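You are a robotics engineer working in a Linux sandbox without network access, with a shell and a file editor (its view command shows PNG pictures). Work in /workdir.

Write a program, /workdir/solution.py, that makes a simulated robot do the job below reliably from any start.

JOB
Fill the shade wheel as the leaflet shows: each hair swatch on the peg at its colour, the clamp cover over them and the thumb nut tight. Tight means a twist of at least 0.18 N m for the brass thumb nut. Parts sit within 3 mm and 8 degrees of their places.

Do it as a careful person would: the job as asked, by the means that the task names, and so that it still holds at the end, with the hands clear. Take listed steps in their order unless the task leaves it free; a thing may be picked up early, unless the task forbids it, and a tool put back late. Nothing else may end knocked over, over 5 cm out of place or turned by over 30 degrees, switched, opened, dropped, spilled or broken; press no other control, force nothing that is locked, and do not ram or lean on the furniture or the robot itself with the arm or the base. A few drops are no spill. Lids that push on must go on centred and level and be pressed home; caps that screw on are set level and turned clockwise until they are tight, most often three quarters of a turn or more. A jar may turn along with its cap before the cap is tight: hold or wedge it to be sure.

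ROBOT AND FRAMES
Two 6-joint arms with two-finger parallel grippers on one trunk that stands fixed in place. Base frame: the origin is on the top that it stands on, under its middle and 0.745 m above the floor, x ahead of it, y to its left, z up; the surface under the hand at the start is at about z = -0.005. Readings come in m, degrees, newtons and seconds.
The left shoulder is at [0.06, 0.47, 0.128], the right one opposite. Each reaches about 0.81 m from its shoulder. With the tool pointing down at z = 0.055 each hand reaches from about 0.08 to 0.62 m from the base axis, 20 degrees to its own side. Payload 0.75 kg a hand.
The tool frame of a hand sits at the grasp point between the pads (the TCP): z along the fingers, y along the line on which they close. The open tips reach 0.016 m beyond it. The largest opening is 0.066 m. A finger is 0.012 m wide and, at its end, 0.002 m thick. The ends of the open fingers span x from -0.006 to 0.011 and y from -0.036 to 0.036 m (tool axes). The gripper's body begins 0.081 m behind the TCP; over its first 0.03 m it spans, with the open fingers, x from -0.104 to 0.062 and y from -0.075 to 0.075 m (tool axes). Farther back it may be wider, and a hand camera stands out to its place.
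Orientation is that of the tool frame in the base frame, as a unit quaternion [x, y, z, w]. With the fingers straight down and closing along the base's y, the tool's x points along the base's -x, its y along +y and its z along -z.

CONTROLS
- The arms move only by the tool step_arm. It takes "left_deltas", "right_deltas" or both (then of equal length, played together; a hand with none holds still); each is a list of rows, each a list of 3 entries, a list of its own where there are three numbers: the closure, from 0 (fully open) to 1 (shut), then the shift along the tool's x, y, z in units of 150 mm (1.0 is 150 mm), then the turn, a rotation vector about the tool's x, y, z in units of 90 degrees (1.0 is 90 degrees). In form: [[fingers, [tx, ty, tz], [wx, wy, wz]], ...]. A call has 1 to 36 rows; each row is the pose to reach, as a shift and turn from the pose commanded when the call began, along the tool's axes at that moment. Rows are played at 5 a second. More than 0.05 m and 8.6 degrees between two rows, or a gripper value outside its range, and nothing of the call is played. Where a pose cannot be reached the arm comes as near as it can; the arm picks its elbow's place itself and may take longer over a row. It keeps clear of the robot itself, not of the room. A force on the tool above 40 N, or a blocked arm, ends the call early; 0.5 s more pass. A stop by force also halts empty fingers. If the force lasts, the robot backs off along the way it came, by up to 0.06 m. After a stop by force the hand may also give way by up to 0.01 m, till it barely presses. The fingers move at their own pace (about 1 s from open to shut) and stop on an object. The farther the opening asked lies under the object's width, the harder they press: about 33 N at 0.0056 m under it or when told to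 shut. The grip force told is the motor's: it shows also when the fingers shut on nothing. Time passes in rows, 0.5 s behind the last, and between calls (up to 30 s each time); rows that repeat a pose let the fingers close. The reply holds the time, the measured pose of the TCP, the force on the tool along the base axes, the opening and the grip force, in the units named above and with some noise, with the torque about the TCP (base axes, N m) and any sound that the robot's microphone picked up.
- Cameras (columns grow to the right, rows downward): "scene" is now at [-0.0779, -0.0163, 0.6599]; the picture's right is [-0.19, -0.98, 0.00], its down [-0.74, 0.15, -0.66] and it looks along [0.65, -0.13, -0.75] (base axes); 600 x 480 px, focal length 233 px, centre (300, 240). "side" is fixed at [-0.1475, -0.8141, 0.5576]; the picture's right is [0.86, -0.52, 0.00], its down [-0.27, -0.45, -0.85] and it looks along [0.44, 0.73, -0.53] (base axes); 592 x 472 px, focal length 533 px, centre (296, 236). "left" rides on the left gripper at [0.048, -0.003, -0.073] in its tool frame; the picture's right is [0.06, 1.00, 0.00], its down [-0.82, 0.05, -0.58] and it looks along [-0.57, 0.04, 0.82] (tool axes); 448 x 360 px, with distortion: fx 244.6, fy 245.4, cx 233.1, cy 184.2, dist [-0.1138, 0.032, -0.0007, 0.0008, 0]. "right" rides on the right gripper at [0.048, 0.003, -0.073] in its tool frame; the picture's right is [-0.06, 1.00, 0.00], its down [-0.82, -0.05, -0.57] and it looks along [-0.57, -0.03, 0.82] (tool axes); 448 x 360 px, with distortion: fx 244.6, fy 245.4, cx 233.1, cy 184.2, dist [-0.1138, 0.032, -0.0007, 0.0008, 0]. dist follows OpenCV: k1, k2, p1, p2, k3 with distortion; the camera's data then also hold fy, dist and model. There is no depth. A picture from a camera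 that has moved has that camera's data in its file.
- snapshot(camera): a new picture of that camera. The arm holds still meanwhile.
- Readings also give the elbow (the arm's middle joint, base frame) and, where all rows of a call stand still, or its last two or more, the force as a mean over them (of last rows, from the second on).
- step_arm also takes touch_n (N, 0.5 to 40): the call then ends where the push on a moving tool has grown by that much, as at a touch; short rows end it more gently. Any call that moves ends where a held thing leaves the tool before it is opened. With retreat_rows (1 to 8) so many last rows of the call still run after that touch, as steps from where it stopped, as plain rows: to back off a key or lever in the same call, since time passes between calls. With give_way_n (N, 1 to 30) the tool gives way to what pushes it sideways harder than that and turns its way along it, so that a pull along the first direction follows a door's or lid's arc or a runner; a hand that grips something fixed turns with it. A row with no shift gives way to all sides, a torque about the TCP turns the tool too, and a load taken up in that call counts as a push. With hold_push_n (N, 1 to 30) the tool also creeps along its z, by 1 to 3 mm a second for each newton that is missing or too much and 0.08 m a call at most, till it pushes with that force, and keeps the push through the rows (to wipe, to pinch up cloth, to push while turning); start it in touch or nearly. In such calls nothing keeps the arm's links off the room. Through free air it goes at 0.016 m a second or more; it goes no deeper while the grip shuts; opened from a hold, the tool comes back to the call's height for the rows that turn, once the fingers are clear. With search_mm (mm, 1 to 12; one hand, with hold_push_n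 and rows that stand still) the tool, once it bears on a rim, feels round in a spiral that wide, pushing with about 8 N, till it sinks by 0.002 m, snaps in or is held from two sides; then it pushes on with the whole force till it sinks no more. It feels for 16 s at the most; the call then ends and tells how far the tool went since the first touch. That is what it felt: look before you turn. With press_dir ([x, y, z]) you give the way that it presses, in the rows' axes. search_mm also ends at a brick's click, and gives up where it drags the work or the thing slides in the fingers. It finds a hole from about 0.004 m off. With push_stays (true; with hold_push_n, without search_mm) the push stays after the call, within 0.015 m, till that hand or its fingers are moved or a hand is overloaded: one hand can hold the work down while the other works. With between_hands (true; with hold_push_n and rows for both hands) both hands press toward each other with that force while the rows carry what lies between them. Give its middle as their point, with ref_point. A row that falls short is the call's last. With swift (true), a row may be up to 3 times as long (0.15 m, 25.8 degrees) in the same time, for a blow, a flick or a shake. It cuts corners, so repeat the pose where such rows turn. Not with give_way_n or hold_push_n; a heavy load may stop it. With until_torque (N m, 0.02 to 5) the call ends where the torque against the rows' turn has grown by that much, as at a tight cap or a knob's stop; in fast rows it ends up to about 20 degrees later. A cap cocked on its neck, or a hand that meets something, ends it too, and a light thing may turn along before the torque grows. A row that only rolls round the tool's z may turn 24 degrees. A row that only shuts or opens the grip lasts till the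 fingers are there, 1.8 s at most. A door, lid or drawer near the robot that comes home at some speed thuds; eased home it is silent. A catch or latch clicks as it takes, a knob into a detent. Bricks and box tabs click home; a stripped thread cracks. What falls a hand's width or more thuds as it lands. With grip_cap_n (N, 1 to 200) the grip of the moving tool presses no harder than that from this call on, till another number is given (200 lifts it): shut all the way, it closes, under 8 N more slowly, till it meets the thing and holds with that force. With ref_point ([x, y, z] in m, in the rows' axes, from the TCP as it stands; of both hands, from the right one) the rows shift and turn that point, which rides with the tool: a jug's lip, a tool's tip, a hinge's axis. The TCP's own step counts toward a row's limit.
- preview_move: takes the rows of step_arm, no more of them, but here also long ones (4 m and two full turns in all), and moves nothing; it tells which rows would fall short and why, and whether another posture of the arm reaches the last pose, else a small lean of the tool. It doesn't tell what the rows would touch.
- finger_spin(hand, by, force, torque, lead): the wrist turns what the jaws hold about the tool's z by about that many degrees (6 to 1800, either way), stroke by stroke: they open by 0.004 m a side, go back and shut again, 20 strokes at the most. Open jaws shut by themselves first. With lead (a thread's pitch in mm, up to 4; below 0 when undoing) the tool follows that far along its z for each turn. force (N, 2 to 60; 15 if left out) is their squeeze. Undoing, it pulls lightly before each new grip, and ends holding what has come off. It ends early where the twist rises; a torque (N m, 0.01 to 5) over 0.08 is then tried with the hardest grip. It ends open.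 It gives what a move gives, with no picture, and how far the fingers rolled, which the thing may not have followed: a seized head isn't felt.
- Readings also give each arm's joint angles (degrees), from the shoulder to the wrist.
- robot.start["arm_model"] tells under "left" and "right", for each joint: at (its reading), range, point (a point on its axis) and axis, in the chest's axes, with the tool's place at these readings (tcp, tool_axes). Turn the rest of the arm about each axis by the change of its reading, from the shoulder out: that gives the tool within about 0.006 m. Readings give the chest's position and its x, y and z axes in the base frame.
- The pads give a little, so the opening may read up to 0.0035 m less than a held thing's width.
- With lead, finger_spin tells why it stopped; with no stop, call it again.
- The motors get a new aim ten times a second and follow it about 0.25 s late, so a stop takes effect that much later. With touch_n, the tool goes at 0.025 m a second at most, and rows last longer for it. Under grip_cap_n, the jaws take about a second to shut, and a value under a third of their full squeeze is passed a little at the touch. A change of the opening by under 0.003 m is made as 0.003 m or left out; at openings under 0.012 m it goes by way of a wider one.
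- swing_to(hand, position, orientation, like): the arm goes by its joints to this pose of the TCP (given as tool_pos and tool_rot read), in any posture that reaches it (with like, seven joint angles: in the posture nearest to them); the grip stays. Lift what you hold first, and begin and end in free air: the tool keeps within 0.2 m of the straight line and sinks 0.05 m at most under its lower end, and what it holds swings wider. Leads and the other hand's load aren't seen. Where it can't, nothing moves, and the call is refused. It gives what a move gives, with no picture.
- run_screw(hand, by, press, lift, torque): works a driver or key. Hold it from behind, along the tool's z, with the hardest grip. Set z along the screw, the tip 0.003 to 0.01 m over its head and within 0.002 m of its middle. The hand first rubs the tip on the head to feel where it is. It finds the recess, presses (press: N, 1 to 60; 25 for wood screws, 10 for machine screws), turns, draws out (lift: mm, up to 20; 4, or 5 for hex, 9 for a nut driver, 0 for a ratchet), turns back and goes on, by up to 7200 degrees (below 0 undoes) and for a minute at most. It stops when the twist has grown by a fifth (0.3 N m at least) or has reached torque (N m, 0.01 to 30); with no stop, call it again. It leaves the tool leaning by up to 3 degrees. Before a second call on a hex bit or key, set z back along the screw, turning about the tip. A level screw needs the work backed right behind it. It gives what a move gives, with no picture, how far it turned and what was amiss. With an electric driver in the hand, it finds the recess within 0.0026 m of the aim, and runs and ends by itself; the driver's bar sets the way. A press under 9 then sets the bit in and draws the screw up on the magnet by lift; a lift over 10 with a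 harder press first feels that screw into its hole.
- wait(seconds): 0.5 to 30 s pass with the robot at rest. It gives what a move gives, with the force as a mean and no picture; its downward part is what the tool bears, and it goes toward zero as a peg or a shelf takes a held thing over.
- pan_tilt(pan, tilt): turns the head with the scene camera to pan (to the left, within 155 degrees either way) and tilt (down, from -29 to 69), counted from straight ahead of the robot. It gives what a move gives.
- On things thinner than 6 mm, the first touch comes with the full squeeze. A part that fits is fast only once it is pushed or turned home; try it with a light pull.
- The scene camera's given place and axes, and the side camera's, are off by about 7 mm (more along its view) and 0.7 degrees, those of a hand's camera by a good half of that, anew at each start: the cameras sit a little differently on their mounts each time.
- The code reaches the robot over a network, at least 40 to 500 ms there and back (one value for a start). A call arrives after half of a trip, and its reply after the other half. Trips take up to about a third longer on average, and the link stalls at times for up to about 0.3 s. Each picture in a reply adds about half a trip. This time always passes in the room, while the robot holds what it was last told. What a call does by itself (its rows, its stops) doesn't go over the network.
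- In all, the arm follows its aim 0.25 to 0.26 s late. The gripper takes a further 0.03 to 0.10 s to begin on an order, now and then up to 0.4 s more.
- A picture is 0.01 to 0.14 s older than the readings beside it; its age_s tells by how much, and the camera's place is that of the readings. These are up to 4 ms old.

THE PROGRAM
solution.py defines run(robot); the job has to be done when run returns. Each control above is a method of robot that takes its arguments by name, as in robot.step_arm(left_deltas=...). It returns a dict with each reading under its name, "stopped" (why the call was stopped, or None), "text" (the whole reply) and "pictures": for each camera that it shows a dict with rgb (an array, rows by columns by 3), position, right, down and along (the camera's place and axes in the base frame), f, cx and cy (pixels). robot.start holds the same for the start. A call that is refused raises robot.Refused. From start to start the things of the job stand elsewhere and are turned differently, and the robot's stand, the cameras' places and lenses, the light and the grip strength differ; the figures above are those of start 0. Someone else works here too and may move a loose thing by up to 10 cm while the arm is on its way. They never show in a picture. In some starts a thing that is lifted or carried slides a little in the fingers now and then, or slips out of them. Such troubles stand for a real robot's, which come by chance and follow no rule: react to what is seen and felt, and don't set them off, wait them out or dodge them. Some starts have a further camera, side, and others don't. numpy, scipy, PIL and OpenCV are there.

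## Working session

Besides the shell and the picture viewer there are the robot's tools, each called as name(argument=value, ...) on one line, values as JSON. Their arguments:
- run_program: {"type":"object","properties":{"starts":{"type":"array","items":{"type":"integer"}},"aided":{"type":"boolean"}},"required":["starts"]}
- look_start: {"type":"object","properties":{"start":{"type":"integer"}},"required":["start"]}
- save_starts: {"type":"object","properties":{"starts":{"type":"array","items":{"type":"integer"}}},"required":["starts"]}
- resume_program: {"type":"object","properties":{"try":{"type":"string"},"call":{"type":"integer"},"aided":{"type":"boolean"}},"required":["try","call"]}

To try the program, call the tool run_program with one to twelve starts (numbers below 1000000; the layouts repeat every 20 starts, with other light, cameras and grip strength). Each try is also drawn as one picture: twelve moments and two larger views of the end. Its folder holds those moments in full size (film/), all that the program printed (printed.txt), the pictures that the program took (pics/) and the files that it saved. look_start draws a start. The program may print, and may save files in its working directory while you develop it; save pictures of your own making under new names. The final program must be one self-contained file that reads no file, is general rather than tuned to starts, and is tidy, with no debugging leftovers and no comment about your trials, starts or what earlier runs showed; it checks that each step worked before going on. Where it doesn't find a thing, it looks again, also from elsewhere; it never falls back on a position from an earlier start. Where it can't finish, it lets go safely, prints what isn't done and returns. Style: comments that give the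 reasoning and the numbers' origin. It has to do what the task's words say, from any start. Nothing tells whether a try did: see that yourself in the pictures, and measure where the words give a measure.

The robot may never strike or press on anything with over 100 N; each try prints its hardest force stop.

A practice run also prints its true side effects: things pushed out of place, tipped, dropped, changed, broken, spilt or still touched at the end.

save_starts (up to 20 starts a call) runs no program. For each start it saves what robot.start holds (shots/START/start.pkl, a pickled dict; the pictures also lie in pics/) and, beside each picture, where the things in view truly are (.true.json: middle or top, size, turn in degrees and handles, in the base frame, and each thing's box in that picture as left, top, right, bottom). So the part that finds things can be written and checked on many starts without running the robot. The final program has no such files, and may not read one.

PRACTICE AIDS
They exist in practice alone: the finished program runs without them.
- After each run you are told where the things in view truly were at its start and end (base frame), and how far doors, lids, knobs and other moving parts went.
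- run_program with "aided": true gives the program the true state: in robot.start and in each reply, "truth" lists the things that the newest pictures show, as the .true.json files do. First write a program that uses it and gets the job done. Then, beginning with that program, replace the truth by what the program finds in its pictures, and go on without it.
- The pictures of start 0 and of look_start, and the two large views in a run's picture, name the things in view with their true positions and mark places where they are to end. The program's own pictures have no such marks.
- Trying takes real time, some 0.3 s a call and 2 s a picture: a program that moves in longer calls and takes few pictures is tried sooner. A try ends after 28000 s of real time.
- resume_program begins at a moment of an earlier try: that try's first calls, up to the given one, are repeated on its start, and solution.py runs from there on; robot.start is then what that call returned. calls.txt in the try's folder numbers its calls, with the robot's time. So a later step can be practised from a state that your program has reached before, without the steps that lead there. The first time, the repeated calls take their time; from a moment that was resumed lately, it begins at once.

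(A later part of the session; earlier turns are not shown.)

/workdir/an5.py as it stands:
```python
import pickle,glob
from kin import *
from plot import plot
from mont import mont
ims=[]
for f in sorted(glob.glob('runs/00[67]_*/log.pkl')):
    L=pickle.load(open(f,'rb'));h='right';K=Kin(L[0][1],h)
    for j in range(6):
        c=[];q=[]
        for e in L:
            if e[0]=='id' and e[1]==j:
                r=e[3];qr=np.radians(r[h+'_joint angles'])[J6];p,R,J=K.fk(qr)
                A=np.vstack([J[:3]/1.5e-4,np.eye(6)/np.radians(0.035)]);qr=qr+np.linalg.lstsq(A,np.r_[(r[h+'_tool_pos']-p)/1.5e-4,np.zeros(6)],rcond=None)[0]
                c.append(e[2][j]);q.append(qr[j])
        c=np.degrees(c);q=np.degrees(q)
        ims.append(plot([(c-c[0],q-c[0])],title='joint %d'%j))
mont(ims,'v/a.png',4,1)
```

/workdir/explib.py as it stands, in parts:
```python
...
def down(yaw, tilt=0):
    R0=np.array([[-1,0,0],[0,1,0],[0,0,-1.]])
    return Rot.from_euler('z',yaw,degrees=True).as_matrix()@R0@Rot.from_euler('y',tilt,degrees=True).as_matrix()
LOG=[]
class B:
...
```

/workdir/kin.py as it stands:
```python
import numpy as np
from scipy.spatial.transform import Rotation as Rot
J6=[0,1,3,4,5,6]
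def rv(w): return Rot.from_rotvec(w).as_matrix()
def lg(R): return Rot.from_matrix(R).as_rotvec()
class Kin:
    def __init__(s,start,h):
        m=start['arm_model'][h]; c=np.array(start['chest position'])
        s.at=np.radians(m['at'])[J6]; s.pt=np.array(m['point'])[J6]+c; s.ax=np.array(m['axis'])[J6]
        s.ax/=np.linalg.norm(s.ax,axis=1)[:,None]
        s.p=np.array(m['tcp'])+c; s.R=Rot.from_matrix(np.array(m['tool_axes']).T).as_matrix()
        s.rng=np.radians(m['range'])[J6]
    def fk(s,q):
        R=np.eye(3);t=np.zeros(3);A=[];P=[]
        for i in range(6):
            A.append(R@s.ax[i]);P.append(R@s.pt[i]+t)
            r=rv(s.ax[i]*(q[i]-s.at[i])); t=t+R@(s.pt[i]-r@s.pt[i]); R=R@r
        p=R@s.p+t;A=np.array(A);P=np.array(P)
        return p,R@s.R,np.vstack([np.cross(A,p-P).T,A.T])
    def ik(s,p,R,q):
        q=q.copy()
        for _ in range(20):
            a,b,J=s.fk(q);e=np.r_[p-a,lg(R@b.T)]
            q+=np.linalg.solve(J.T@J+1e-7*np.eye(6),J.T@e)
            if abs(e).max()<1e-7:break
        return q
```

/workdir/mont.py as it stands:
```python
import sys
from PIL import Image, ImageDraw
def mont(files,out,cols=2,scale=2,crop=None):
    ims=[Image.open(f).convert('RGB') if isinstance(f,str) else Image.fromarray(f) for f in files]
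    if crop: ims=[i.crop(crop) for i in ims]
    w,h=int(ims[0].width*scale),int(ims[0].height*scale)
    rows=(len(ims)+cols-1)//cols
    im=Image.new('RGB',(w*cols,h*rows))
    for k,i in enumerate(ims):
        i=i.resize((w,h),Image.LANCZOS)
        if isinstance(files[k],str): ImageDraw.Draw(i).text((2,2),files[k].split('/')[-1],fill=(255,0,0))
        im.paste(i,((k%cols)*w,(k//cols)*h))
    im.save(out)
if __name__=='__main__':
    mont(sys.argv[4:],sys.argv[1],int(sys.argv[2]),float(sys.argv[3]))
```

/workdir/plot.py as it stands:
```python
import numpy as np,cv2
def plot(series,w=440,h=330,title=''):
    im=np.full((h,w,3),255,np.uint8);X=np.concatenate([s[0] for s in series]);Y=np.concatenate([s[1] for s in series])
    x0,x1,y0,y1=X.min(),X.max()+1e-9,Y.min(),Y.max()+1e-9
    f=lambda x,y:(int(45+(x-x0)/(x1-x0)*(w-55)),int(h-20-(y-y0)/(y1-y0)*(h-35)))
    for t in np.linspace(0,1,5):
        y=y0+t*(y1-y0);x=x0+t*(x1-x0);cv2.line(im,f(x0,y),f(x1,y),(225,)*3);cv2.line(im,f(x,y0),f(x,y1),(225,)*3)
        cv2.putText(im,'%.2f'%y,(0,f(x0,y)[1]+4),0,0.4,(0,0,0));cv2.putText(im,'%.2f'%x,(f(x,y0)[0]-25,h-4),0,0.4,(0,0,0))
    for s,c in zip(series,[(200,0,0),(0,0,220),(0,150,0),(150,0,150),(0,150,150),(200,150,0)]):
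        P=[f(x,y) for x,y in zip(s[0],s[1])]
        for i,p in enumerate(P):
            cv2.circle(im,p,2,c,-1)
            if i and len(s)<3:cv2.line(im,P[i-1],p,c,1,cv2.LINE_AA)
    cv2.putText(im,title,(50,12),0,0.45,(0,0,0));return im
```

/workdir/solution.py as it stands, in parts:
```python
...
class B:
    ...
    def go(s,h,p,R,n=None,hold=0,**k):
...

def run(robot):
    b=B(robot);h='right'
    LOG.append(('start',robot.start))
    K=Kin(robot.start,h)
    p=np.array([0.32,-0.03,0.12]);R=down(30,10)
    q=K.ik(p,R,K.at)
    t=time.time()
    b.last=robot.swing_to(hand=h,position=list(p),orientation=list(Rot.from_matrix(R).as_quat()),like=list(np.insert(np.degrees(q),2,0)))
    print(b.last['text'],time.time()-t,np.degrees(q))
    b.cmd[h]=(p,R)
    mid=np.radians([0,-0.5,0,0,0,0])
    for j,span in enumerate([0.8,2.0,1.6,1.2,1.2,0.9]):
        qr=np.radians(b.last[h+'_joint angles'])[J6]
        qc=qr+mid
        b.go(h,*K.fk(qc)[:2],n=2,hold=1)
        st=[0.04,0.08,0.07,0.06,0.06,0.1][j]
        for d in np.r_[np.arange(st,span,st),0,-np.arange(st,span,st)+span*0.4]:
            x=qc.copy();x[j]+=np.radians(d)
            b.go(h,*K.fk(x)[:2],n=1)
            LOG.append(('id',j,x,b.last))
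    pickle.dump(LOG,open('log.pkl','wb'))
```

View /workdir/v/a.png

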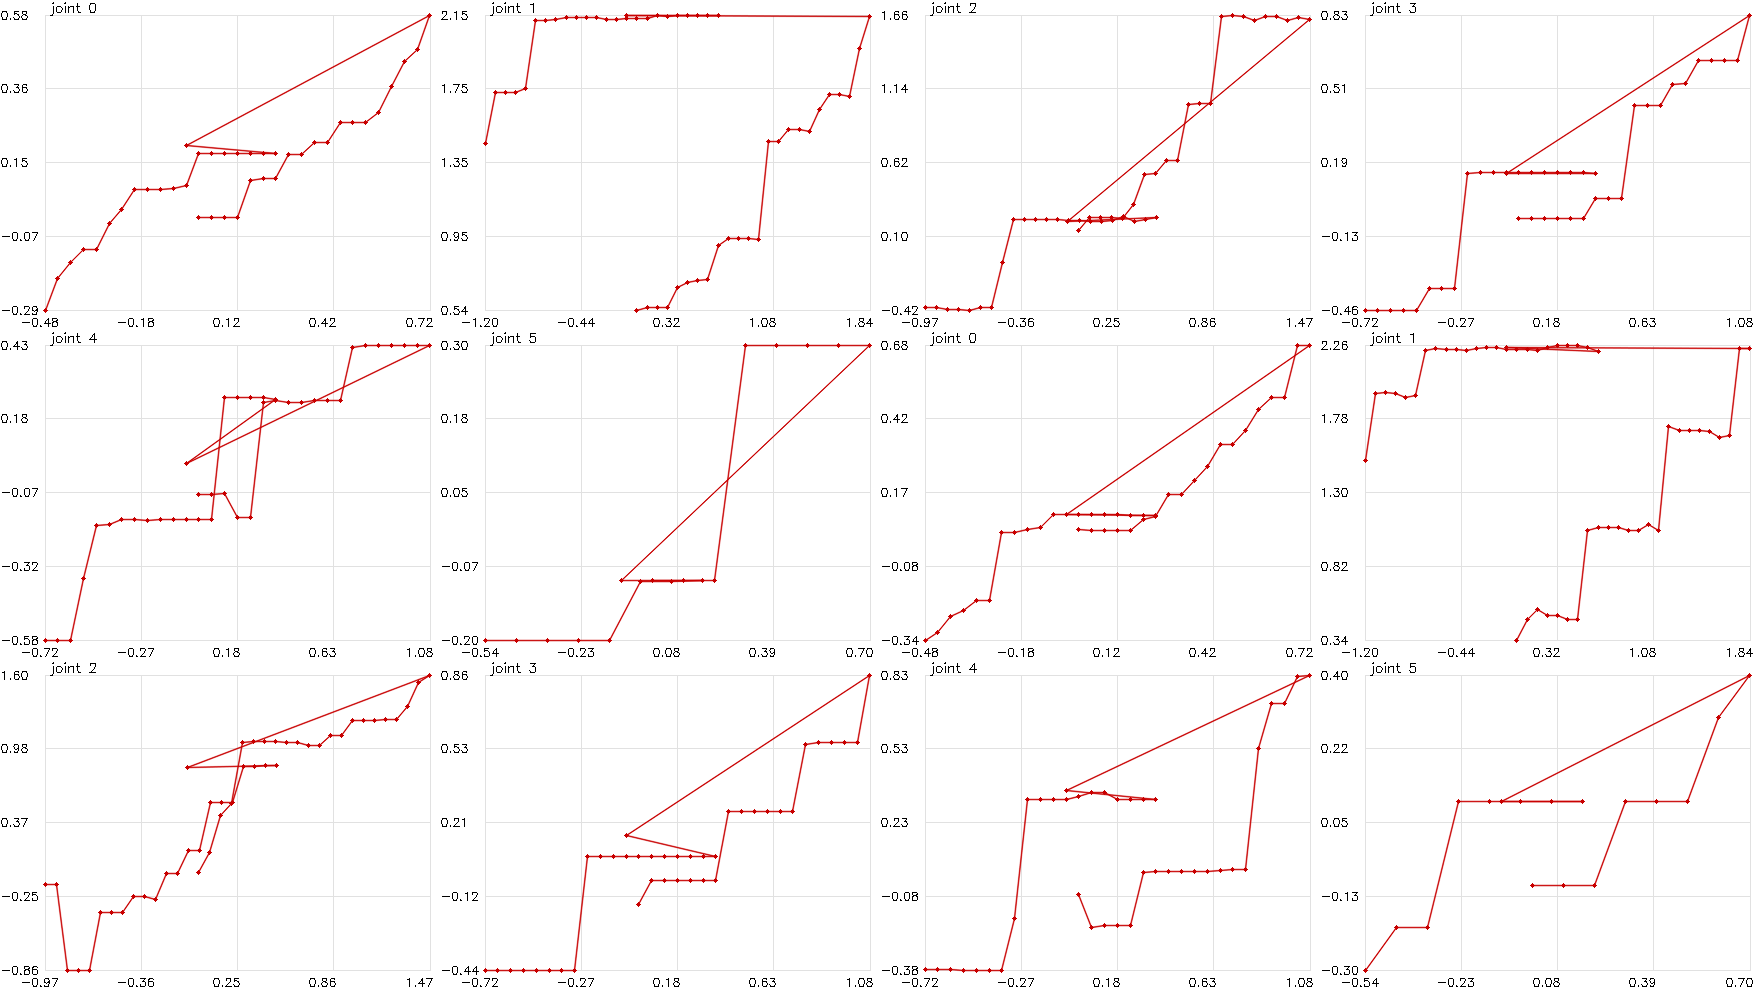

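```bash
cd /workdir; cat > an6.py <<'E'
import pickle,glob
from kin import *
np.set_printoptions(precision=2,suppress=True,linewidth=200,floatmode='fixed')
L=pickle.load(open('runs/006_start7/log.pkl','rb'));h='right';K=Kin(L[0][1],h)
for e in L:
    if e[0]=='id' and e[1] in(2,4):
        r=e[3];qr=np.radians(r[h+'_joint angles'])[J6];p,R,J=K.fk(qr)
        print(e[1],'%.2f'%np.degrees(e[2][e[1]]),np.degrees(qr).round(1).tolist(),(np.array(r[h+'_tool_pos'])*1000).round(1).tolist(),r[h+'_contact_force'],r[h+'_ft_torque'],r['text'].split('\n')[-1][:80] if not r['text'].split('\n')[-1].startswith('head') else '')
E
python3 an6.py | tr -d ','
```

```text
2 49.37 [57.1 42.6 49.3 4.3 99.4 28.4] [322.7 -35.7 103.3] [0.5 1.4 3.2] [0.04 -0.16 -0.05] 
2 49.44 [57.1 42.6 49.5 4.3 99.4 28.4] [322.7 -36.0 102.6] [3.8 8.1 6.3] [-0.33 0.06 -0.02] 
2 49.51 [57.1 42.6 49.8 4.3 99.3 28.4] [322.3 -36.7 100.9] [4.5 7.9 5.1] [-0.34 0.19 0.03] 
2 49.58 [57.1 42.6 49.9 4.2 99.3 28.4] [322.4 -37.2 100.5] [5.7 8.7 5.9] [-0.16 0.21 0.05] 
2 49.65 [57.1 42.6 50.4 4.2 99.1 28.4] [321.7 -38.4 98.4] [7.6 11.3 5.1] [-0.34 0.35 0.01] 
2 49.72 [57.1 42.6 50.4 4.2 99.0 28.4] [321.8 -38.2 98.1] [7.4 10.7 5.9] [-0.31 0.31 0.03] 
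2 49.79 [57.1 42.6 50.4 4.2 99.0 28.4] [322.0 -38.3 98.1] [-4.2 -7.7 -0.6] [0.4 -0.16 -0.02] 
2 49.86 [57.1 42.6 50.4 4.2 99.0 28.4] [322.0 -38.3 98.1] [-0.9 -2.7 2.2] [0.2 0.05 0.01] 
2 49.93 [57.1 42.6 50.4 4.2 99.3 28.4] [321.3 -38.8 98.0] [-12.5 -17.6 -2.8] [0.34 -0.35 -0.03] 
2 50.00 [57.1 42.6 50.4 4.2 99.3 28.4] [321.3 -38.8 98.0] [-11.5 -18.7 -3.1] [0.33 -0.33 -0.03] 
2 50.07 [57.1 42.8 50.4 4.2 99.3 28.4] [321.3 -38.7 96.7] [-12.3 -19.0 -4.1] [0.17 -0.26 -0.02] 
2 50.14 [57.1 42.8 50.4 4.2 99.3 28.4] [321.3 -38.7 96.6] [-12.7 -19.8 -2.7] [0.16 -0.23 -0.02] 
2 50.21 [57.1 42.8 50.5 4.2 99.3 28.4] [321.2 -38.9 96.4] [6.7 9.5 6.5] [-0.43 0.13 0.06] 
2 50.28 [57.1 42.8 50.5 4.2 99.3 28.4] [321.2 -38.9 96.4] [5.7 11.0 6.2] [-0.44 0.17 0.01] 
2 50.35 [57.1 42.8 50.6 4.2 99.2 28.4] [321.1 -39.2 95.9] [6.0 9.8 5.9] [-0.4 0.14 0.06] 
2 50.42 [57.1 42.8 50.6 4.2 99.2 28.4] [321.3 -39.3 95.8] [-0.1 -1.3 1.9] [0.14 -0.01 0.04] 
2 50.49 [57.1 42.8 50.6 4.2 99.2 28.4] [321.3 -39.3 95.8] [-1.2 -1.8 2.7] [0.12 0.06 -0.01] 
2 50.56 [57.1 42.8 50.6 4.3 99.3 28.4] [320.9 -39.4 95.4] [-9.3 -12.9 -1.9] [0.32 -0.37 -0.02] 
2 50.63 [57.1 42.8 50.6 4.3 99.3 28.4] [320.9 -39.4 95.4] [-8.6 -12.1 -1.2] [0.31 -0.34 0.01] 
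2 50.70 [57.1 42.8 50.7 4.3 99.3 28.4] [320.6 -39.7 94.8] [3.8 8.7 5.1] [-0.15 -0.03 0.02] 
2 50.77 [57.1 42.8 50.9 4.3 99.3 28.4] [320.4 -40.4 93.8] [6.2 10.1 6.2] [-0.37 0.12 0.05] 
2 50.84 [57.1 42.8 51.0 4.3 99.3 28.4] [320.3 -40.4 93.8] [5.7 9.0 6.0] [-0.37 0.14 0.04] 
2 49.30 [57.1 42.9 50.2 4.3 99.3 28.4] [321.6 -38.3 96.8] [-13.7 -21.3 -5.1] [-0.05 -0.12 -0.01] 
2 49.87 [57.1 42.8 50.2 4.3 99.3 28.4] [321.6 -38.2 97.0] [3.7 5.5 3.5] [-0.25 0.14 0.01] 
2 49.80 [57.1 42.8 50.2 4.3 99.3 28.4] [321.6 -38.2 97.0] [3.5 6.1 3.3] [-0.27 0.13 0.01] 
2 49.73 [57.1 42.8 50.2 4.3 99.3 28.4] [321.7 -38.2 97.0] [-6.4 -8.7 -1.1] [-0.01 -0.06 -0.02] 
2 49.66 [57.1 42.8 50.2 4.3 99.3 28.4] [321.7 -38.2 97.0] [-6.6 -9.5 -0.6] [-0.03 -0.06 0.0] 
2 49.59 [57.1 42.9 49.9 4.3 99.4 28.4] [321.8 -37.7 98.1] [-15.1 -24.8 -5.7] [0.37 -0.29 0.01] 
2 49.52 [57.1 42.9 49.9 4.3 99.4 28.4] [321.8 -37.7 98.2] [-15.8 -25.1 -7.0] [0.33 -0.23 -0.02] 
2 49.45 [57.1 42.9 49.9 4.3 99.4 28.4] [321.8 -37.7 98.2] [-15.9 -24.6 -5.3] [0.33 -0.29 -0.01] 
2 49.38 [57.1 42.9 49.5 4.3 99.7 28.4] [322.0 -37.1 99.9] [-12.3 -19.8 -3.2] [0.02 -0.05 0.0] 
2 49.31 [57.1 42.9 49.5 4.3 99.7 28.4] [322.0 -37.1 99.9] [-11.6 -19.0 -2.5] [-0.02 -0.07 0.04] 
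2 49.24 [57.1 42.9 49.3 4.3 99.8 28.4] [322.4 -36.9 100.4] [-9.4 -13.5 -1.1] [0.03 -0.13 0.03] 
2 49.17 [57.1 42.9 49.3 4.3 99.8 28.4] [322.4 -36.9 100.4] [-5.8 -10.1 -0.4] [-0.02 0.01 0.0] 
2 49.10 [57.1 43.0 49.1 4.3 99.8 28.4] [322.7 -36.2 101.0] [-16.4 -24.9 -5.8] [0.32 -0.27 0.03] 
2 49.03 [57.1 42.9 49.1 4.3 99.8 28.4] [322.7 -36.2 101.0] [-4.1 -6.6 2.1] [-0.29 0.15 0.05] 
2 48.96 [57.1 42.9 49.1 4.3 99.8 28.4] [322.7 -36.2 101.0] [-8.4 -11.1 -0.9] [-0.04 -0.04 -0.05] 
2 48.89 [57.1 43.0 49.0 4.3 99.8 28.4] [322.9 -35.9 101.5] [-15.9 -25.7 -5.5] [0.27 -0.24 -0.01] 
2 48.82 [57.1 43.0 49.0 4.3 99.8 28.4] [322.9 -35.9 101.5] [-13.2 -20.2 -5.5] [0.27 -0.24 -0.05] 
2 48.75 [57.1 43.0 49.0 4.3 99.8 28.4] [322.9 -35.9 101.5] [-13.0 -20.6 -4.8] [0.31 -0.28 -0.05] 
2 48.68 [57.1 43.0 48.5 4.3 100.1 28.4] [323.3 -35.2 103.3] [-6.6 -9.2 -0.2] [-0.08 -0.02 0.01] 
2 48.61 [57.1 43.0 48.5 4.3 100.1 28.4] [323.3 -35.2 103.3] [-5.1 -8.7 -1.3] [-0.15 0.0 -0.01] 
2 48.54 [57.1 43.0 48.5 4.3 100.1 28.4] [323.3 -35.2 103.3] [-5.2 -8.6 -0.6] [-0.17 0.05 0.03] 
2 48.47 [57.1 43.0 49.2 4.3 99.1 28.4] [323.9 -34.9 99.9] [9.9 15.6 5.0] [-0.3 0.31 0.05] 
2 48.40 [57.1 43.0 49.2 4.3 99.1 28.4] [323.9 -34.9 99.9] [-2.3 -3.7 -1.9] [0.09 0.04 -0.02] 
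4 99.26 [57.1 43.1 49.4 3.8 99.2 28.4] [324.4 -36.4 97.8] [4.9 7.5 6.8] [-0.16 0.23 -0.03] 
4 99.32 [57.1 43.1 49.8 3.8 99.1 28.4] [324.1 -37.0 96.1] [6.5 9.6 6.5] [-0.32 0.32 0.04] 
4 99.38 [57.1 43.1 49.8 3.8 99.1 28.4] [324.3 -37.2 96.1] [5.6 7.9 4.0] [0.14 0.06 0.01] 
4 99.44 [57.1 43.1 49.8 3.8 99.1 28.4] [324.3 -37.2 96.1] [5.8 8.0 4.6] [0.12 0.05 0.04] 
4 99.50 [57.1 43.1 49.8 3.8 99.1 28.4] [324.3 -37.2 96.1] [5.9 8.6 3.8] [0.11 0.04 -0.02] 
4 99.56 [57.1 43.1 49.8 3.9 99.3 28.4] [323.6 -37.8 96.3] [-6.4 -8.0 0.1] [0.32 -0.3 -0.06] 
4 99.62 [57.1 43.1 49.8 3.9 99.3 28.4] [323.7 -37.9 96.3] [-0.5 0.1 3.0] [0.05 -0.14 -0.01] 
4 99.68 [57.1 43.1 49.8 3.9 99.3 28.4] [323.7 -37.9 96.3] [-0.6 0.5 2.6] [0.02 -0.16 -0.01] 
4 99.74 [57.1 43.1 49.8 3.9 99.3 28.4] [323.7 -37.9 96.3] [0.1 1.2 2.2] [0.04 -0.11 -0.07] 
4 99.80 [57.1 43.1 49.8 3.9 99.3 28.4] [323.7 -37.9 96.3] [0.2 1.2 2.8] [0.05 -0.15 -0.03] 
4 99.86 [57.1 43.1 49.8 3.9 99.3 28.4] [323.7 -37.9 96.3] [3.4 6.3 4.2] [0.1 -0.18 -0.03] 
4 99.92 [57.1 43.1 50.1 3.9 99.3 28.4] [323.2 -39.0 94.8] [2.5 4.5 2.9] [0.2 -0.05 -0.03] 
4 99.98 [57.1 43.1 50.1 3.8 99.3 28.4] [323.3 -39.1 94.8] [0.1 0.1 1.0] [0.42 -0.12 -0.03] 
4 100.04 [57.1 43.1 50.1 3.8 99.3 28.4] [323.3 -39.1 94.8] [0.3 0.6 1.6] [0.34 -0.1 -0.01] 
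4 100.10 [57.1 43.1 50.0 3.8 99.8 28.4] [322.4 -40.1 95.5] [-13.8 -21.3 -5.1] [0.31 -0.33 0.01] 
4 100.16 [57.1 43.1 49.9 3.9 100.0 28.4] [322.0 -39.9 96.6] [-4.0 -5.3 1.5] [-0.07 -0.05 0.0] 
4 100.22 [57.1 43.1 49.9 3.9 100.0 28.4] [322.0 -39.9 96.6] [-6.3 -8.5 -0.6] [0.16 -0.25 0.0] 
4 100.28 [57.1 43.1 49.8 3.9 100.1 28.4] [322.1 -40.2 96.6] [-12.0 -18.2 -4.1] [0.45 -0.17 -0.02] 
4 100.34 [57.1 43.1 49.8 3.8 100.1 28.4] [322.1 -40.3 96.6] [-11.9 -18.9 -4.5] [0.42 -0.19 0.0] 
4 99.20 [57.1 43.2 49.8 3.9 99.6 28.4] [323.1 -39.1 96.2] [-13.4 -21.2 -1.7] [-0.28 0.3 0.01] 
4 99.62 [57.1 43.1 49.9 3.9 99.6 28.4] [323.1 -39.1 96.1] [-3.8 -5.7 2.2] [-0.25 0.07 0.02] 
4 99.56 [57.1 43.1 49.9 3.9 99.6 28.4] [323.1 -39.1 96.1] [-3.0 -6.0 1.8] [-0.25 0.1 0.0] 
4 99.50 [57.1 43.1 49.9 3.9 99.6 28.4] [323.1 -39.1 96.1] [-3.8 -5.9 1.2] [-0.24 0.12 0.03] 
4 99.44 [57.1 43.1 49.9 3.9 99.6 28.4] [323.1 -39.1 96.1] [-4.3 -5.9 0.4] [-0.25 0.05 0.01] 
4 99.38 [57.1 43.2 49.8 3.9 99.6 28.4] [323.1 -39.0 96.1] [-10.3 -16.3 -1.9] [-0.05 -0.02 0.0] 
4 99.32 [57.1 43.2 49.8 3.9 99.6 28.4] [323.1 -39.0 96.1] [-10.7 -15.5 -1.1] [-0.06 -0.03 0.02] 
4 99.26 [57.1 43.3 49.6 3.9 99.6 28.4] [323.4 -38.2 96.0] [-14.8 -24.9 -4.6] [0.18 -0.23 -0.03] 
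4 99.20 [57.1 43.3 49.6 3.9 99.6 28.4] [323.5 -38.1 96.0] [-10.9 -15.2 -2.1] [-0.07 0.02 0.03] 
4 99.14 [57.1 43.3 49.6 3.9 99.6 28.4] [323.5 -38.1 96.0] [-10.7 -14.8 -3.1] [-0.12 0.01 -0.02] 
4 99.08 [57.1 43.3 49.6 3.9 99.6 28.4] [323.5 -38.1 96.0] [-6.8 -9.1 1.1] [-0.33 0.2 0.02] 
4 99.02 [57.1 43.3 49.6 3.9 99.6 28.4] [323.5 -38.1 96.0] [-6.6 -9.3 1.0] [-0.35 0.19 0.02] 
4 98.96 [57.1 43.4 49.6 3.9 99.1 28.4] [324.3 -36.8 94.8] [4.0 6.4 4.1] [-0.29 0.28 0.03] 
4 98.90 [57.1 43.4 49.6 3.9 98.9 28.4] [324.7 -36.2 94.3] [-2.8 -2.6 0.8] [0.08 -0.11 -0.04] 
4 98.84 [57.1 43.4 49.6 3.9 98.9 28.4] [324.7 -36.2 94.3] [-1.9 -3.4 1.1] [0.09 -0.09 -0.03] 
4 98.78 [57.1 43.4 49.6 3.9 98.9 28.4] [324.7 -36.2 94.3] [-2.5 -3.1 0.5] [0.06 -0.11 -0.04] 
4 98.72 [57.1 43.4 49.6 3.9 98.9 28.4] [324.7 -36.2 94.3] [-5.8 -8.7 -1.0] [-0.08 -0.02 0.0] 
4 98.66 [57.1 43.4 49.6 3.9 98.9 28.4] [324.7 -36.2 94.4] [-12.6 -19.0 -3.7] [0.11 -0.14 0.0] 
4 98.60 [57.1 43.4 49.6 3.9 98.9 28.4] [324.7 -36.2 94.4] [-13.2 -19.4 -3.8] [0.1 -0.12 -0.04] 
4 98.54 [57.1 43.4 49.6 3.9 98.9 28.4] [324.7 -36.2 94.4] [-13.7 -19.8 -3.1] [0.16 -0.15 0.01] 
```

```bash
cd /workdir; python3 - <<'E'
s=open('solution.py').read()
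s=s.replace("b.go(h,*K.fk(x)[:2],n=1)","sw(x)").replace("b.go(h,*K.fk(qc)[:2],n=2,hold=1)","sw(qc)")
s=s.replace("    mid=","""    def sw(q):
        p,R,_=K.fk(q)
        b.last=robot.swing_to(hand=h,position=list(p),orientation=list(Rot.from_matrix(R).as_quat()),like=list(np.insert(np.degrees(q),2,0)))
    mid=""").replace("    print(b.last['text'],time.time()-t,np.degrees(q))\n","")
open('solution.py','w').write(s)
E
```

```text
(no output)
```

run_program(starts=[7])

```text
start 7: the program ran to its end; ended at 198 s after 235 calls; force stops 0; side effects: none; picture: runs/007_start7/film.png
truly, at the start (base frame, m): shade wheel stand middle [0.347, -0.013, 0.034], turned 23.0 degrees; red hair swatch middle [0.305, -0.269, 0.012], turned 12.0 degrees; orange hair swatch middle [0.337, -0.416, 0.012], turned 12.0 degrees; yellow hair swatch middle [0.255, 0.253, 0.012], turned 6.0 degrees; green hair swatch middle [0.347, -0.464, 0.012], turned 12.0 degrees; teal hair swatch middle [0.24, 0.402, 0.012], turned 6.0 degrees; blue hair swatch middle [0.265, 0.153, 0.012], turned 6.0 degrees; purple hair swatch middle [0.315, -0.318, 0.012], turned 12.0 degrees; pink hair swatch middle [0.25, 0.302, 0.012], turned 6.0 degrees; white hair swatch middle [0.294, -0.22, 0.012], turned 12.0 degrees; grey hair swatch middle [0.326, -0.367, 0.012], turned 12.0 degrees; brown hair swatch middle [0.245, 0.352, 0.012], turned 6.0 degrees; black hair swatch middle [0.26, 0.203, 0.012], turned 6.0 degrees; clamp cover middle [0.393, 0.256, 0.009], turned -13.0 degrees; brass thumb nut middle [0.403, -0.304, 0.009], turned -89.0 degrees; cream parts board middle [0.306, 0.283, 0.001], turned -84.0 degrees
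truly, at the end (base frame, m): shade wheel stand middle [0.347, -0.013, 0.034], turned 23.0 degrees; red hair swatch middle [0.305, -0.269, 0.012], turned 12.0 degrees; orange hair swatch middle [0.337, -0.416, 0.012], turned 12.0 degrees; yellow hair swatch middle [0.255, 0.253, 0.012], turned 6.0 degrees; green hair swatch middle [0.347, -0.464, 0.012], turned 12.0 degrees; teal hair swatch middle [0.24, 0.402, 0.012], turned 6.0 degrees; blue hair swatch middle [0.265, 0.153, 0.012], turned 6.0 degrees; purple hair swatch middle [0.315, -0.318, 0.012], turned 12.0 degrees; pink hair swatch middle [0.25, 0.302, 0.012], turned 6.0 degrees; white hair swatch middle [0.294, -0.22, 0.012], turned 12.0 degrees; grey hair swatch middle [0.326, -0.367, 0.012], turned 12.0 degrees; brown hair swatch middle [0.245, 0.352, 0.012], turned 6.0 degrees; black hair swatch middle [0.26, 0.203, 0.012], turned 6.0 degrees; clamp cover middle [0.393, 0.256, 0.009], turned -13.0 degrees; brass thumb nut middle [0.403, -0.304, 0.009], turned -89.0 degrees; cream parts board middle [0.306, 0.283, 0.001], turned -84.0 degrees
```

```bash
cd /workdir; sed -i 's/00\[67\]/007/' an5.py; python3 an5.py; sed -i 's/006_/007_/; s/in(2,4)/in(2,)/' an6.py; python3 an6.py | tr -d , | head -30
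```

```text
2 49.17 [57.1 42.9 49.1 4.5 99.4 28.3] [323.0 -35.1 101.7] [-6.3 -8.2 1.1] [0.15 -0.22 0.0] 
2 49.24 [57.1 42.8 49.2 4.5 99.4 28.3] [323.0 -35.2 101.6] [3.8 6.5 5.1] [-0.06 -0.07 -0.01] 
2 49.31 [57.1 42.8 49.3 4.5 99.4 28.3] [322.8 -35.8 101.2] [4.9 7.7 5.9] [-0.34 0.12 0.02] 
2 49.38 [57.1 42.8 49.3 4.5 99.4 28.3] [322.8 -35.8 101.2] [4.7 7.1 6.0] [-0.36 0.14 0.01] 
2 49.45 [57.1 42.8 49.8 4.5 99.2 28.3] [322.0 -36.3 98.8] [7.1 10.3 6.2] [-0.42 0.18 0.02] 
2 49.52 [57.1 42.8 49.8 4.5 99.2 28.3] [322.0 -36.4 98.7] [5.5 10.1 5.8] [-0.41 0.19 -0.01] 
2 49.59 [57.1 42.9 49.8 4.6 99.4 28.3] [321.5 -37.1 98.5] [-12.4 -19.6 -3.8] [0.35 -0.36 -0.06] 
2 49.66 [57.1 42.9 49.8 4.6 99.4 28.3] [321.5 -37.1 98.4] [-8.4 -11.7 -1.1] [0.14 -0.23 -0.04] 
2 49.73 [57.1 42.9 49.8 4.6 99.4 28.3] [321.5 -37.1 98.4] [-1.6 -1.9 1.8] [-0.04 -0.12 -0.01] 
2 49.80 [57.1 42.9 49.8 4.6 99.4 28.3] [321.5 -37.2 98.4] [3.0 5.1 6.0] [-0.26 0.08 0.03] 
2 49.87 [57.1 42.9 50.2 4.6 99.3 28.3] [321.0 -38.0 96.7] [5.9 10.2 6.7] [-0.42 0.15 -0.01] 
2 49.94 [57.1 42.9 50.2 4.6 99.3 28.3] [320.9 -38.0 96.6] [5.8 10.3 6.5] [-0.41 0.16 0.05] 
2 50.01 [57.1 42.9 50.2 4.5 99.3 28.3] [321.2 -38.2 96.6] [-0.6 -2.8 2.7] [0.18 0.0 0.03] 
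2 50.08 [57.1 42.9 50.2 4.5 99.3 28.3] [321.3 -38.2 96.6] [-2.2 -3.5 2.0] [0.14 0.02 -0.01] 
2 50.15 [57.1 42.9 50.2 4.5 99.3 28.3] [321.3 -38.2 96.6] [-1.6 -2.5 1.5] [0.18 -0.02 0.01] 
2 50.22 [57.1 42.9 50.3 4.5 99.3 28.3] [320.9 -38.4 96.2] [-1.4 -1.1 2.4] [0.13 -0.26 -0.05] 
2 50.29 [57.1 42.9 50.3 4.5 99.3 28.3] [320.9 -38.4 96.2] [-1.4 -0.9 2.9] [0.14 -0.24 -0.01] 
2 50.36 [57.1 42.9 50.3 4.5 99.3 28.3] [320.9 -38.3 96.3] [4.5 7.7 4.0] [-0.1 -0.07 0.0] 
2 50.43 [57.1 42.9 50.3 4.5 99.3 28.3] [320.9 -38.3 96.3] [3.6 7.1 5.5] [-0.07 -0.09 -0.04] 
2 50.50 [57.1 42.8 50.8 4.5 99.2 28.3] [319.9 -39.6 94.3] [4.9 8.2 4.9] [-0.34 0.07 0.02] 
2 50.57 [57.1 42.8 50.9 4.5 99.1 28.3] [319.8 -39.8 93.8] [6.9 9.7 5.9] [-0.43 0.19 0.05] 
2 50.64 [57.1 42.9 50.9 4.6 99.4 28.3] [319.4 -40.4 93.5] [-11.1 -15.8 -2.1] [0.31 -0.36 0.01] 
2 49.10 [57.1 43.0 49.8 4.6 99.6 28.3] [321.5 -37.4 98.1] [-14.9 -21.3 -4.8] [-0.05 -0.01 0.02] 
2 49.67 [57.1 43.0 49.8 4.6 99.6 28.3] [321.6 -37.5 98.0] [-3.4 -4.7 1.8] [-0.25 0.17 0.02] 
2 49.60 [57.1 43.0 49.8 4.6 99.6 28.3] [321.6 -37.5 98.0] [-4.2 -5.8 1.4] [-0.29 0.13 0.01] 
2 49.53 [57.1 43.0 49.8 4.6 99.6 28.3] [321.6 -37.5 98.0] [-4.1 -5.7 1.8] [-0.27 0.13 0.04] 
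2 49.46 [57.1 43.0 49.8 4.6 99.6 28.3] [321.6 -37.5 98.0] [-2.8 -6.1 1.0] [-0.27 0.16 0.02] 
2 49.39 [57.1 43.0 49.8 4.6 99.6 28.3] [321.6 -37.5 98.0] [-6.6 -10.1 -0.9] [-0.01 0.0 -0.02] 
2 49.32 [57.1 43.0 49.8 4.6 99.6 28.3] [321.6 -37.5 98.0] [-7.3 -10.4 -1.3] [0.01 -0.03 -0.03] 
2 49.25 [57.1 43.0 49.5 4.6 99.6 28.3] [321.9 -36.8 98.9] [-11.1 -16.4 -2.7] [0.15 -0.15 0.0] 
```

View /workdir/v/a.png

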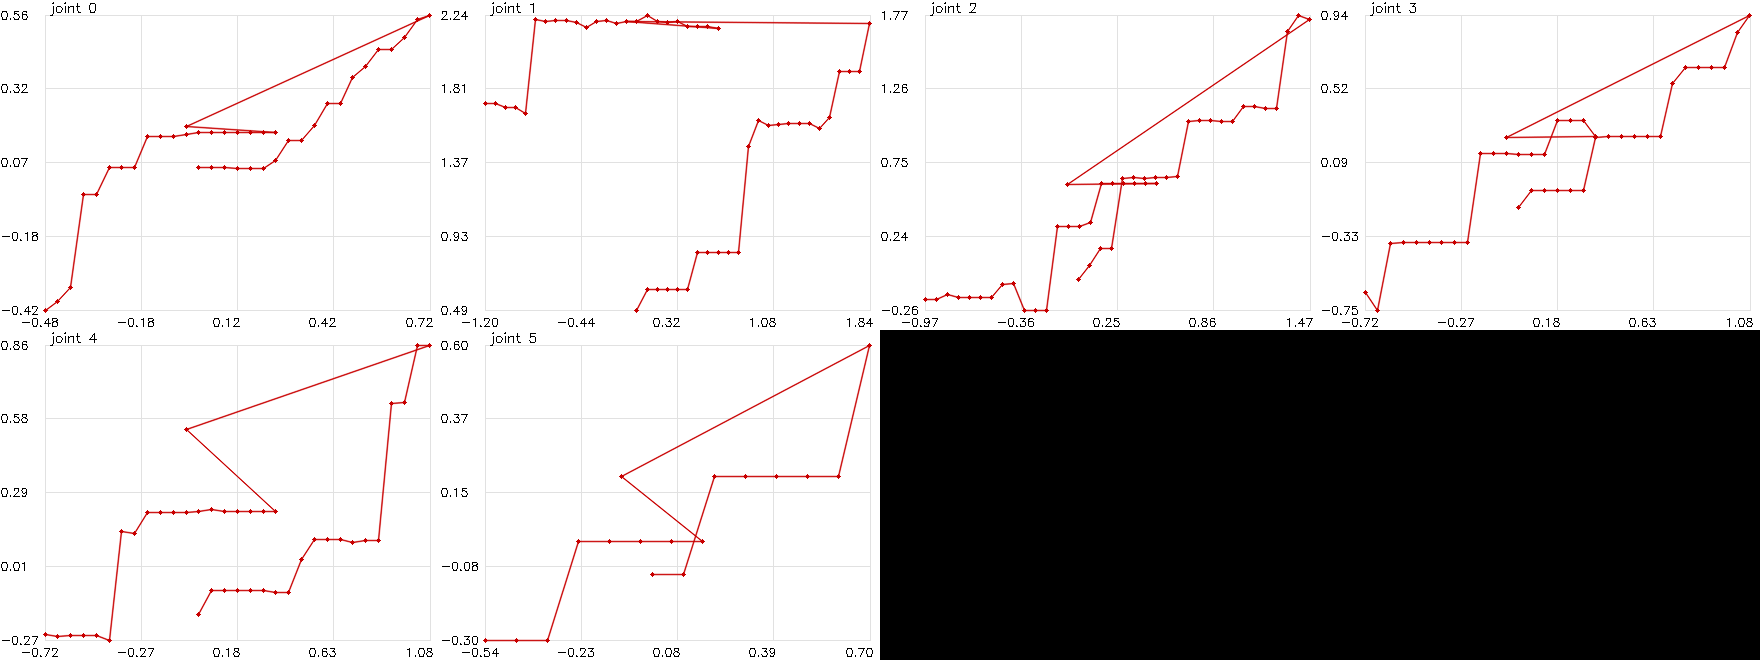

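```bash
cd /workdir; python3 - <<'E'
s=open('explib.py').read()+open('kin.py').read()
s+='''
def run(robot):
    b=B(robot);h='right'
    LOG.append(('start',robot.start))
    K=Kin(robot.start,h)
    p=np.array([0.32,-0.03,0.12]);R=down(30,10)
    q=K.ik(p,R,K.at)
    b.last=robot.swing_to(hand=h,position=list(p),orientation=list(Rot.from_matrix(R).as_quat()),like=list(np.insert(np.degrees(q),2,0)))
    b.cmd[h]=(p,R)
    def sw(q,wig):
        p,R,_=K.fk(q);p0,R0=b.cmd[h]
        rows=[[0,list(R0.T@(p-p0)/0.15),list(np.degrees(lg(R0.T@R@rv([0,0,np.radians(a)])))/90)] for a in wig]
        b.last=robot.step_arm(right_deltas=rows);b.cmd[h]=(p,R)
    mid=np.radians([0,-0.5,0,0,0,0])
    for v,wig in enumerate([[1.5,0],[1.5,0,-1.5,0]]):
      for j,span in enumerate([0.6,1.6,1.2,0.9,0.9]):
        qr=np.radians(b.last[h+'_joint angles'])[J6]
        qc=qr+mid
        sw(qc,wig)
        st=[0.04,0.1,0.07,0.06,0.06,0.1][j]
        for d in np.r_[np.arange(st,span,st),-np.arange(st,span,st)+span*0.4]:
            x=qc.copy();x[j]+=np.radians(d)
            sw(x,wig)
            LOG.append(('id',j,x,b.last,v))
    pickle.dump(LOG,open('log.pkl','wb'))
'''
open('solution.py','w').write(s)
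s=open('an5.py').read().replace('007','008').replace('for j in range(6):','for v,j in [(v,j) for v in(0,1) for j in range(5)]:').replace('e[1]==j','e[1]==j and e[4]==v').replace("png',4,1","png',5,0.8")
open('an5.py','w').write(s)
E
```

```text
(no output)
```

run_program(starts=[7], aided=true)

```text
start 7: the program ran to its end; ended at 393 s after 315 calls; force stops 0; side effects: none; picture: runs/008_start7/film.png
truly, at the start (base frame, m): shade wheel stand middle [0.347, -0.013, 0.034], turned 23.0 degrees; red hair swatch middle [0.305, -0.269, 0.012], turned 12.0 degrees; orange hair swatch middle [0.337, -0.416, 0.012], turned 12.0 degrees; yellow hair swatch middle [0.255, 0.253, 0.012], turned 6.0 degrees; green hair swatch middle [0.347, -0.464, 0.012], turned 12.0 degrees; teal hair swatch middle [0.24, 0.402, 0.012], turned 6.0 degrees; blue hair swatch middle [0.265, 0.153, 0.012], turned 6.0 degrees; purple hair swatch middle [0.315, -0.318, 0.012], turned 12.0 degrees; pink hair swatch middle [0.25, 0.302, 0.012], turned 6.0 degrees; white hair swatch middle [0.294, -0.22, 0.012], turned 12.0 degrees; grey hair swatch middle [0.326, -0.367, 0.012], turned 12.0 degrees; brown hair swatch middle [0.245, 0.352, 0.012], turned 6.0 degrees; black hair swatch middle [0.26, 0.203, 0.012], turned 6.0 degrees; clamp cover middle [0.393, 0.256, 0.009], turned -13.0 degrees; brass thumb nut middle [0.403, -0.304, 0.009], turned -89.0 degrees; cream parts board middle [0.306, 0.283, 0.001], turned -84.0 degrees
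truly, at the end (base frame, m): shade wheel stand middle [0.347, -0.013, 0.034], turned 23.0 degrees; red hair swatch middle [0.305, -0.269, 0.012], turned 12.0 degrees; orange hair swatch middle [0.337, -0.416, 0.012], turned 12.0 degrees; yellow hair swatch middle [0.255, 0.253, 0.012], turned 6.0 degrees; green hair swatch middle [0.347, -0.464, 0.012], turned 12.0 degrees; teal hair swatch middle [0.24, 0.402, 0.012], turned 6.0 degrees; blue hair swatch middle [0.265, 0.153, 0.012], turned 6.0 degrees; purple hair swatch middle [0.315, -0.318, 0.012], turned 12.0 degrees; pink hair swatch middle [0.25, 0.302, 0.012], turned 6.0 degrees; white hair swatch middle [0.294, -0.22, 0.012], turned 12.0 degrees; grey hair swatch middle [0.326, -0.367, 0.012], turned 12.0 degrees; brown hair swatch middle [0.245, 0.352, 0.012], turned 6.0 degrees; black hair swatch middle [0.26, 0.203, 0.012], turned 6.0 degrees; clamp cover middle [0.393, 0.256, 0.009], turned -13.0 degrees; brass thumb nut middle [0.403, -0.304, 0.009], turned -89.0 degrees; cream parts board middle [0.306, 0.283, 0.001], turned -84.0 degrees
```

```bash
cd /workdir; python3 an5.py; sed -i 's/007_/008_/' an6.py; python3 an6.py | tr -d , | tail -34 | head -20
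```

```text
2 50.87 [56.8 45.2 50.8 3.7 99.4 28.5] [323.6 -44.3 74.0] [1.9 1.3 4.7] [-0.23 0.07 0.05] 
2 50.94 [56.8 45.2 51.4 3.7 99.1 28.4] [322.7 -45.6 71.0] [-8.2 -14.0 -2.1] [0.42 -0.2 -0.02] 
2 51.01 [56.8 45.1 51.6 3.8 98.9 28.1] [322.3 -45.7 70.3] [7.2 11.4 4.7] [-0.45 0.24 0.06] 
2 51.08 [56.8 45.1 51.6 3.8 99.1 28.2] [322.0 -46.0 70.5] [-0.1 0.1 2.3] [-0.24 0.05 0.05] 
2 51.15 [56.8 45.1 51.6 3.7 99.0 28.4] [322.3 -45.9 70.4] [-4.9 -9.2 -0.6] [0.23 -0.18 0.02] 
2 51.22 [56.8 45.1 51.8 3.8 99.0 28.2] [321.7 -46.4 69.8] [0.1 -0.2 2.1] [-0.24 0.05 0.04] 
2 51.29 [56.8 45.1 51.9 3.8 98.9 28.4] [321.7 -46.7 69.3] [7.6 11.3 5.1] [-0.43 0.11 0.06] 
2 51.36 [56.8 45.1 52.1 3.8 99.0 28.0] [321.1 -47.3 68.4] [-1.0 -1.3 2.4] [-0.15 -0.03 0.06] 
2 51.43 [56.8 45.1 52.1 3.8 98.9 28.1] [321.0 -47.2 68.4] [0.4 1.0 2.0] [-0.27 0.05 0.06] 
2 51.50 [56.8 45.1 52.1 3.8 99.1 28.3] [320.7 -47.6 68.5] [0.3 0.3 3.0] [-0.22 0.03 0.06] 
2 51.57 [56.8 45.1 52.5 3.8 98.8 28.0] [320.5 -48.1 66.8] [5.4 7.2 3.2] [-0.34 0.18 0.08] 
2 51.64 [56.8 45.1 52.4 3.8 99.1 28.2] [320.3 -48.7 67.3] [-1.5 -3.0 0.7] [-0.2 0.26 0.05] 
2 51.71 [56.8 45.1 52.4 3.8 98.9 28.2] [320.5 -48.2 67.1] [2.0 2.1 2.9] [-0.31 0.05 0.04] 
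2 51.78 [56.8 45.1 52.4 3.9 99.0 28.1] [320.2 -47.9 67.6] [3.1 5.5 4.1] [-0.4 0.16 0.08] 
2 51.85 [56.8 45.1 52.9 3.8 98.6 28.4] [319.9 -49.0 65.0] [8.5 12.8 4.8] [-0.41 0.16 0.1] 
2 51.92 [56.8 45.1 52.9 3.8 98.8 28.1] [319.3 -49.4 64.8] [-5.4 -8.5 -1.5] [0.28 -0.21 0.04] 
2 51.99 [56.8 45.1 53.0 3.9 98.7 28.0] [319.1 -49.1 64.7] [-1.5 -1.9 0.4] [-0.04 -0.09 0.08] 
2 51.21 [56.8 45.1 52.6 3.8 98.5 28.2] [320.4 -47.6 65.8] [5.2 6.7 3.1] [-0.36 0.21 0.07] 
2 51.14 [56.8 45.1 52.6 3.7 98.5 28.6] [320.7 -47.7 65.8] [-11.3 -16.3 -4.4] [0.23 -0.15 0.08] 
2 51.07 [56.8 45.1 52.2 3.7 98.8 28.5] [321.4 -47.0 67.7] [-9.4 -13.3 -1.8] [0.03 0.04 0.01] 
```

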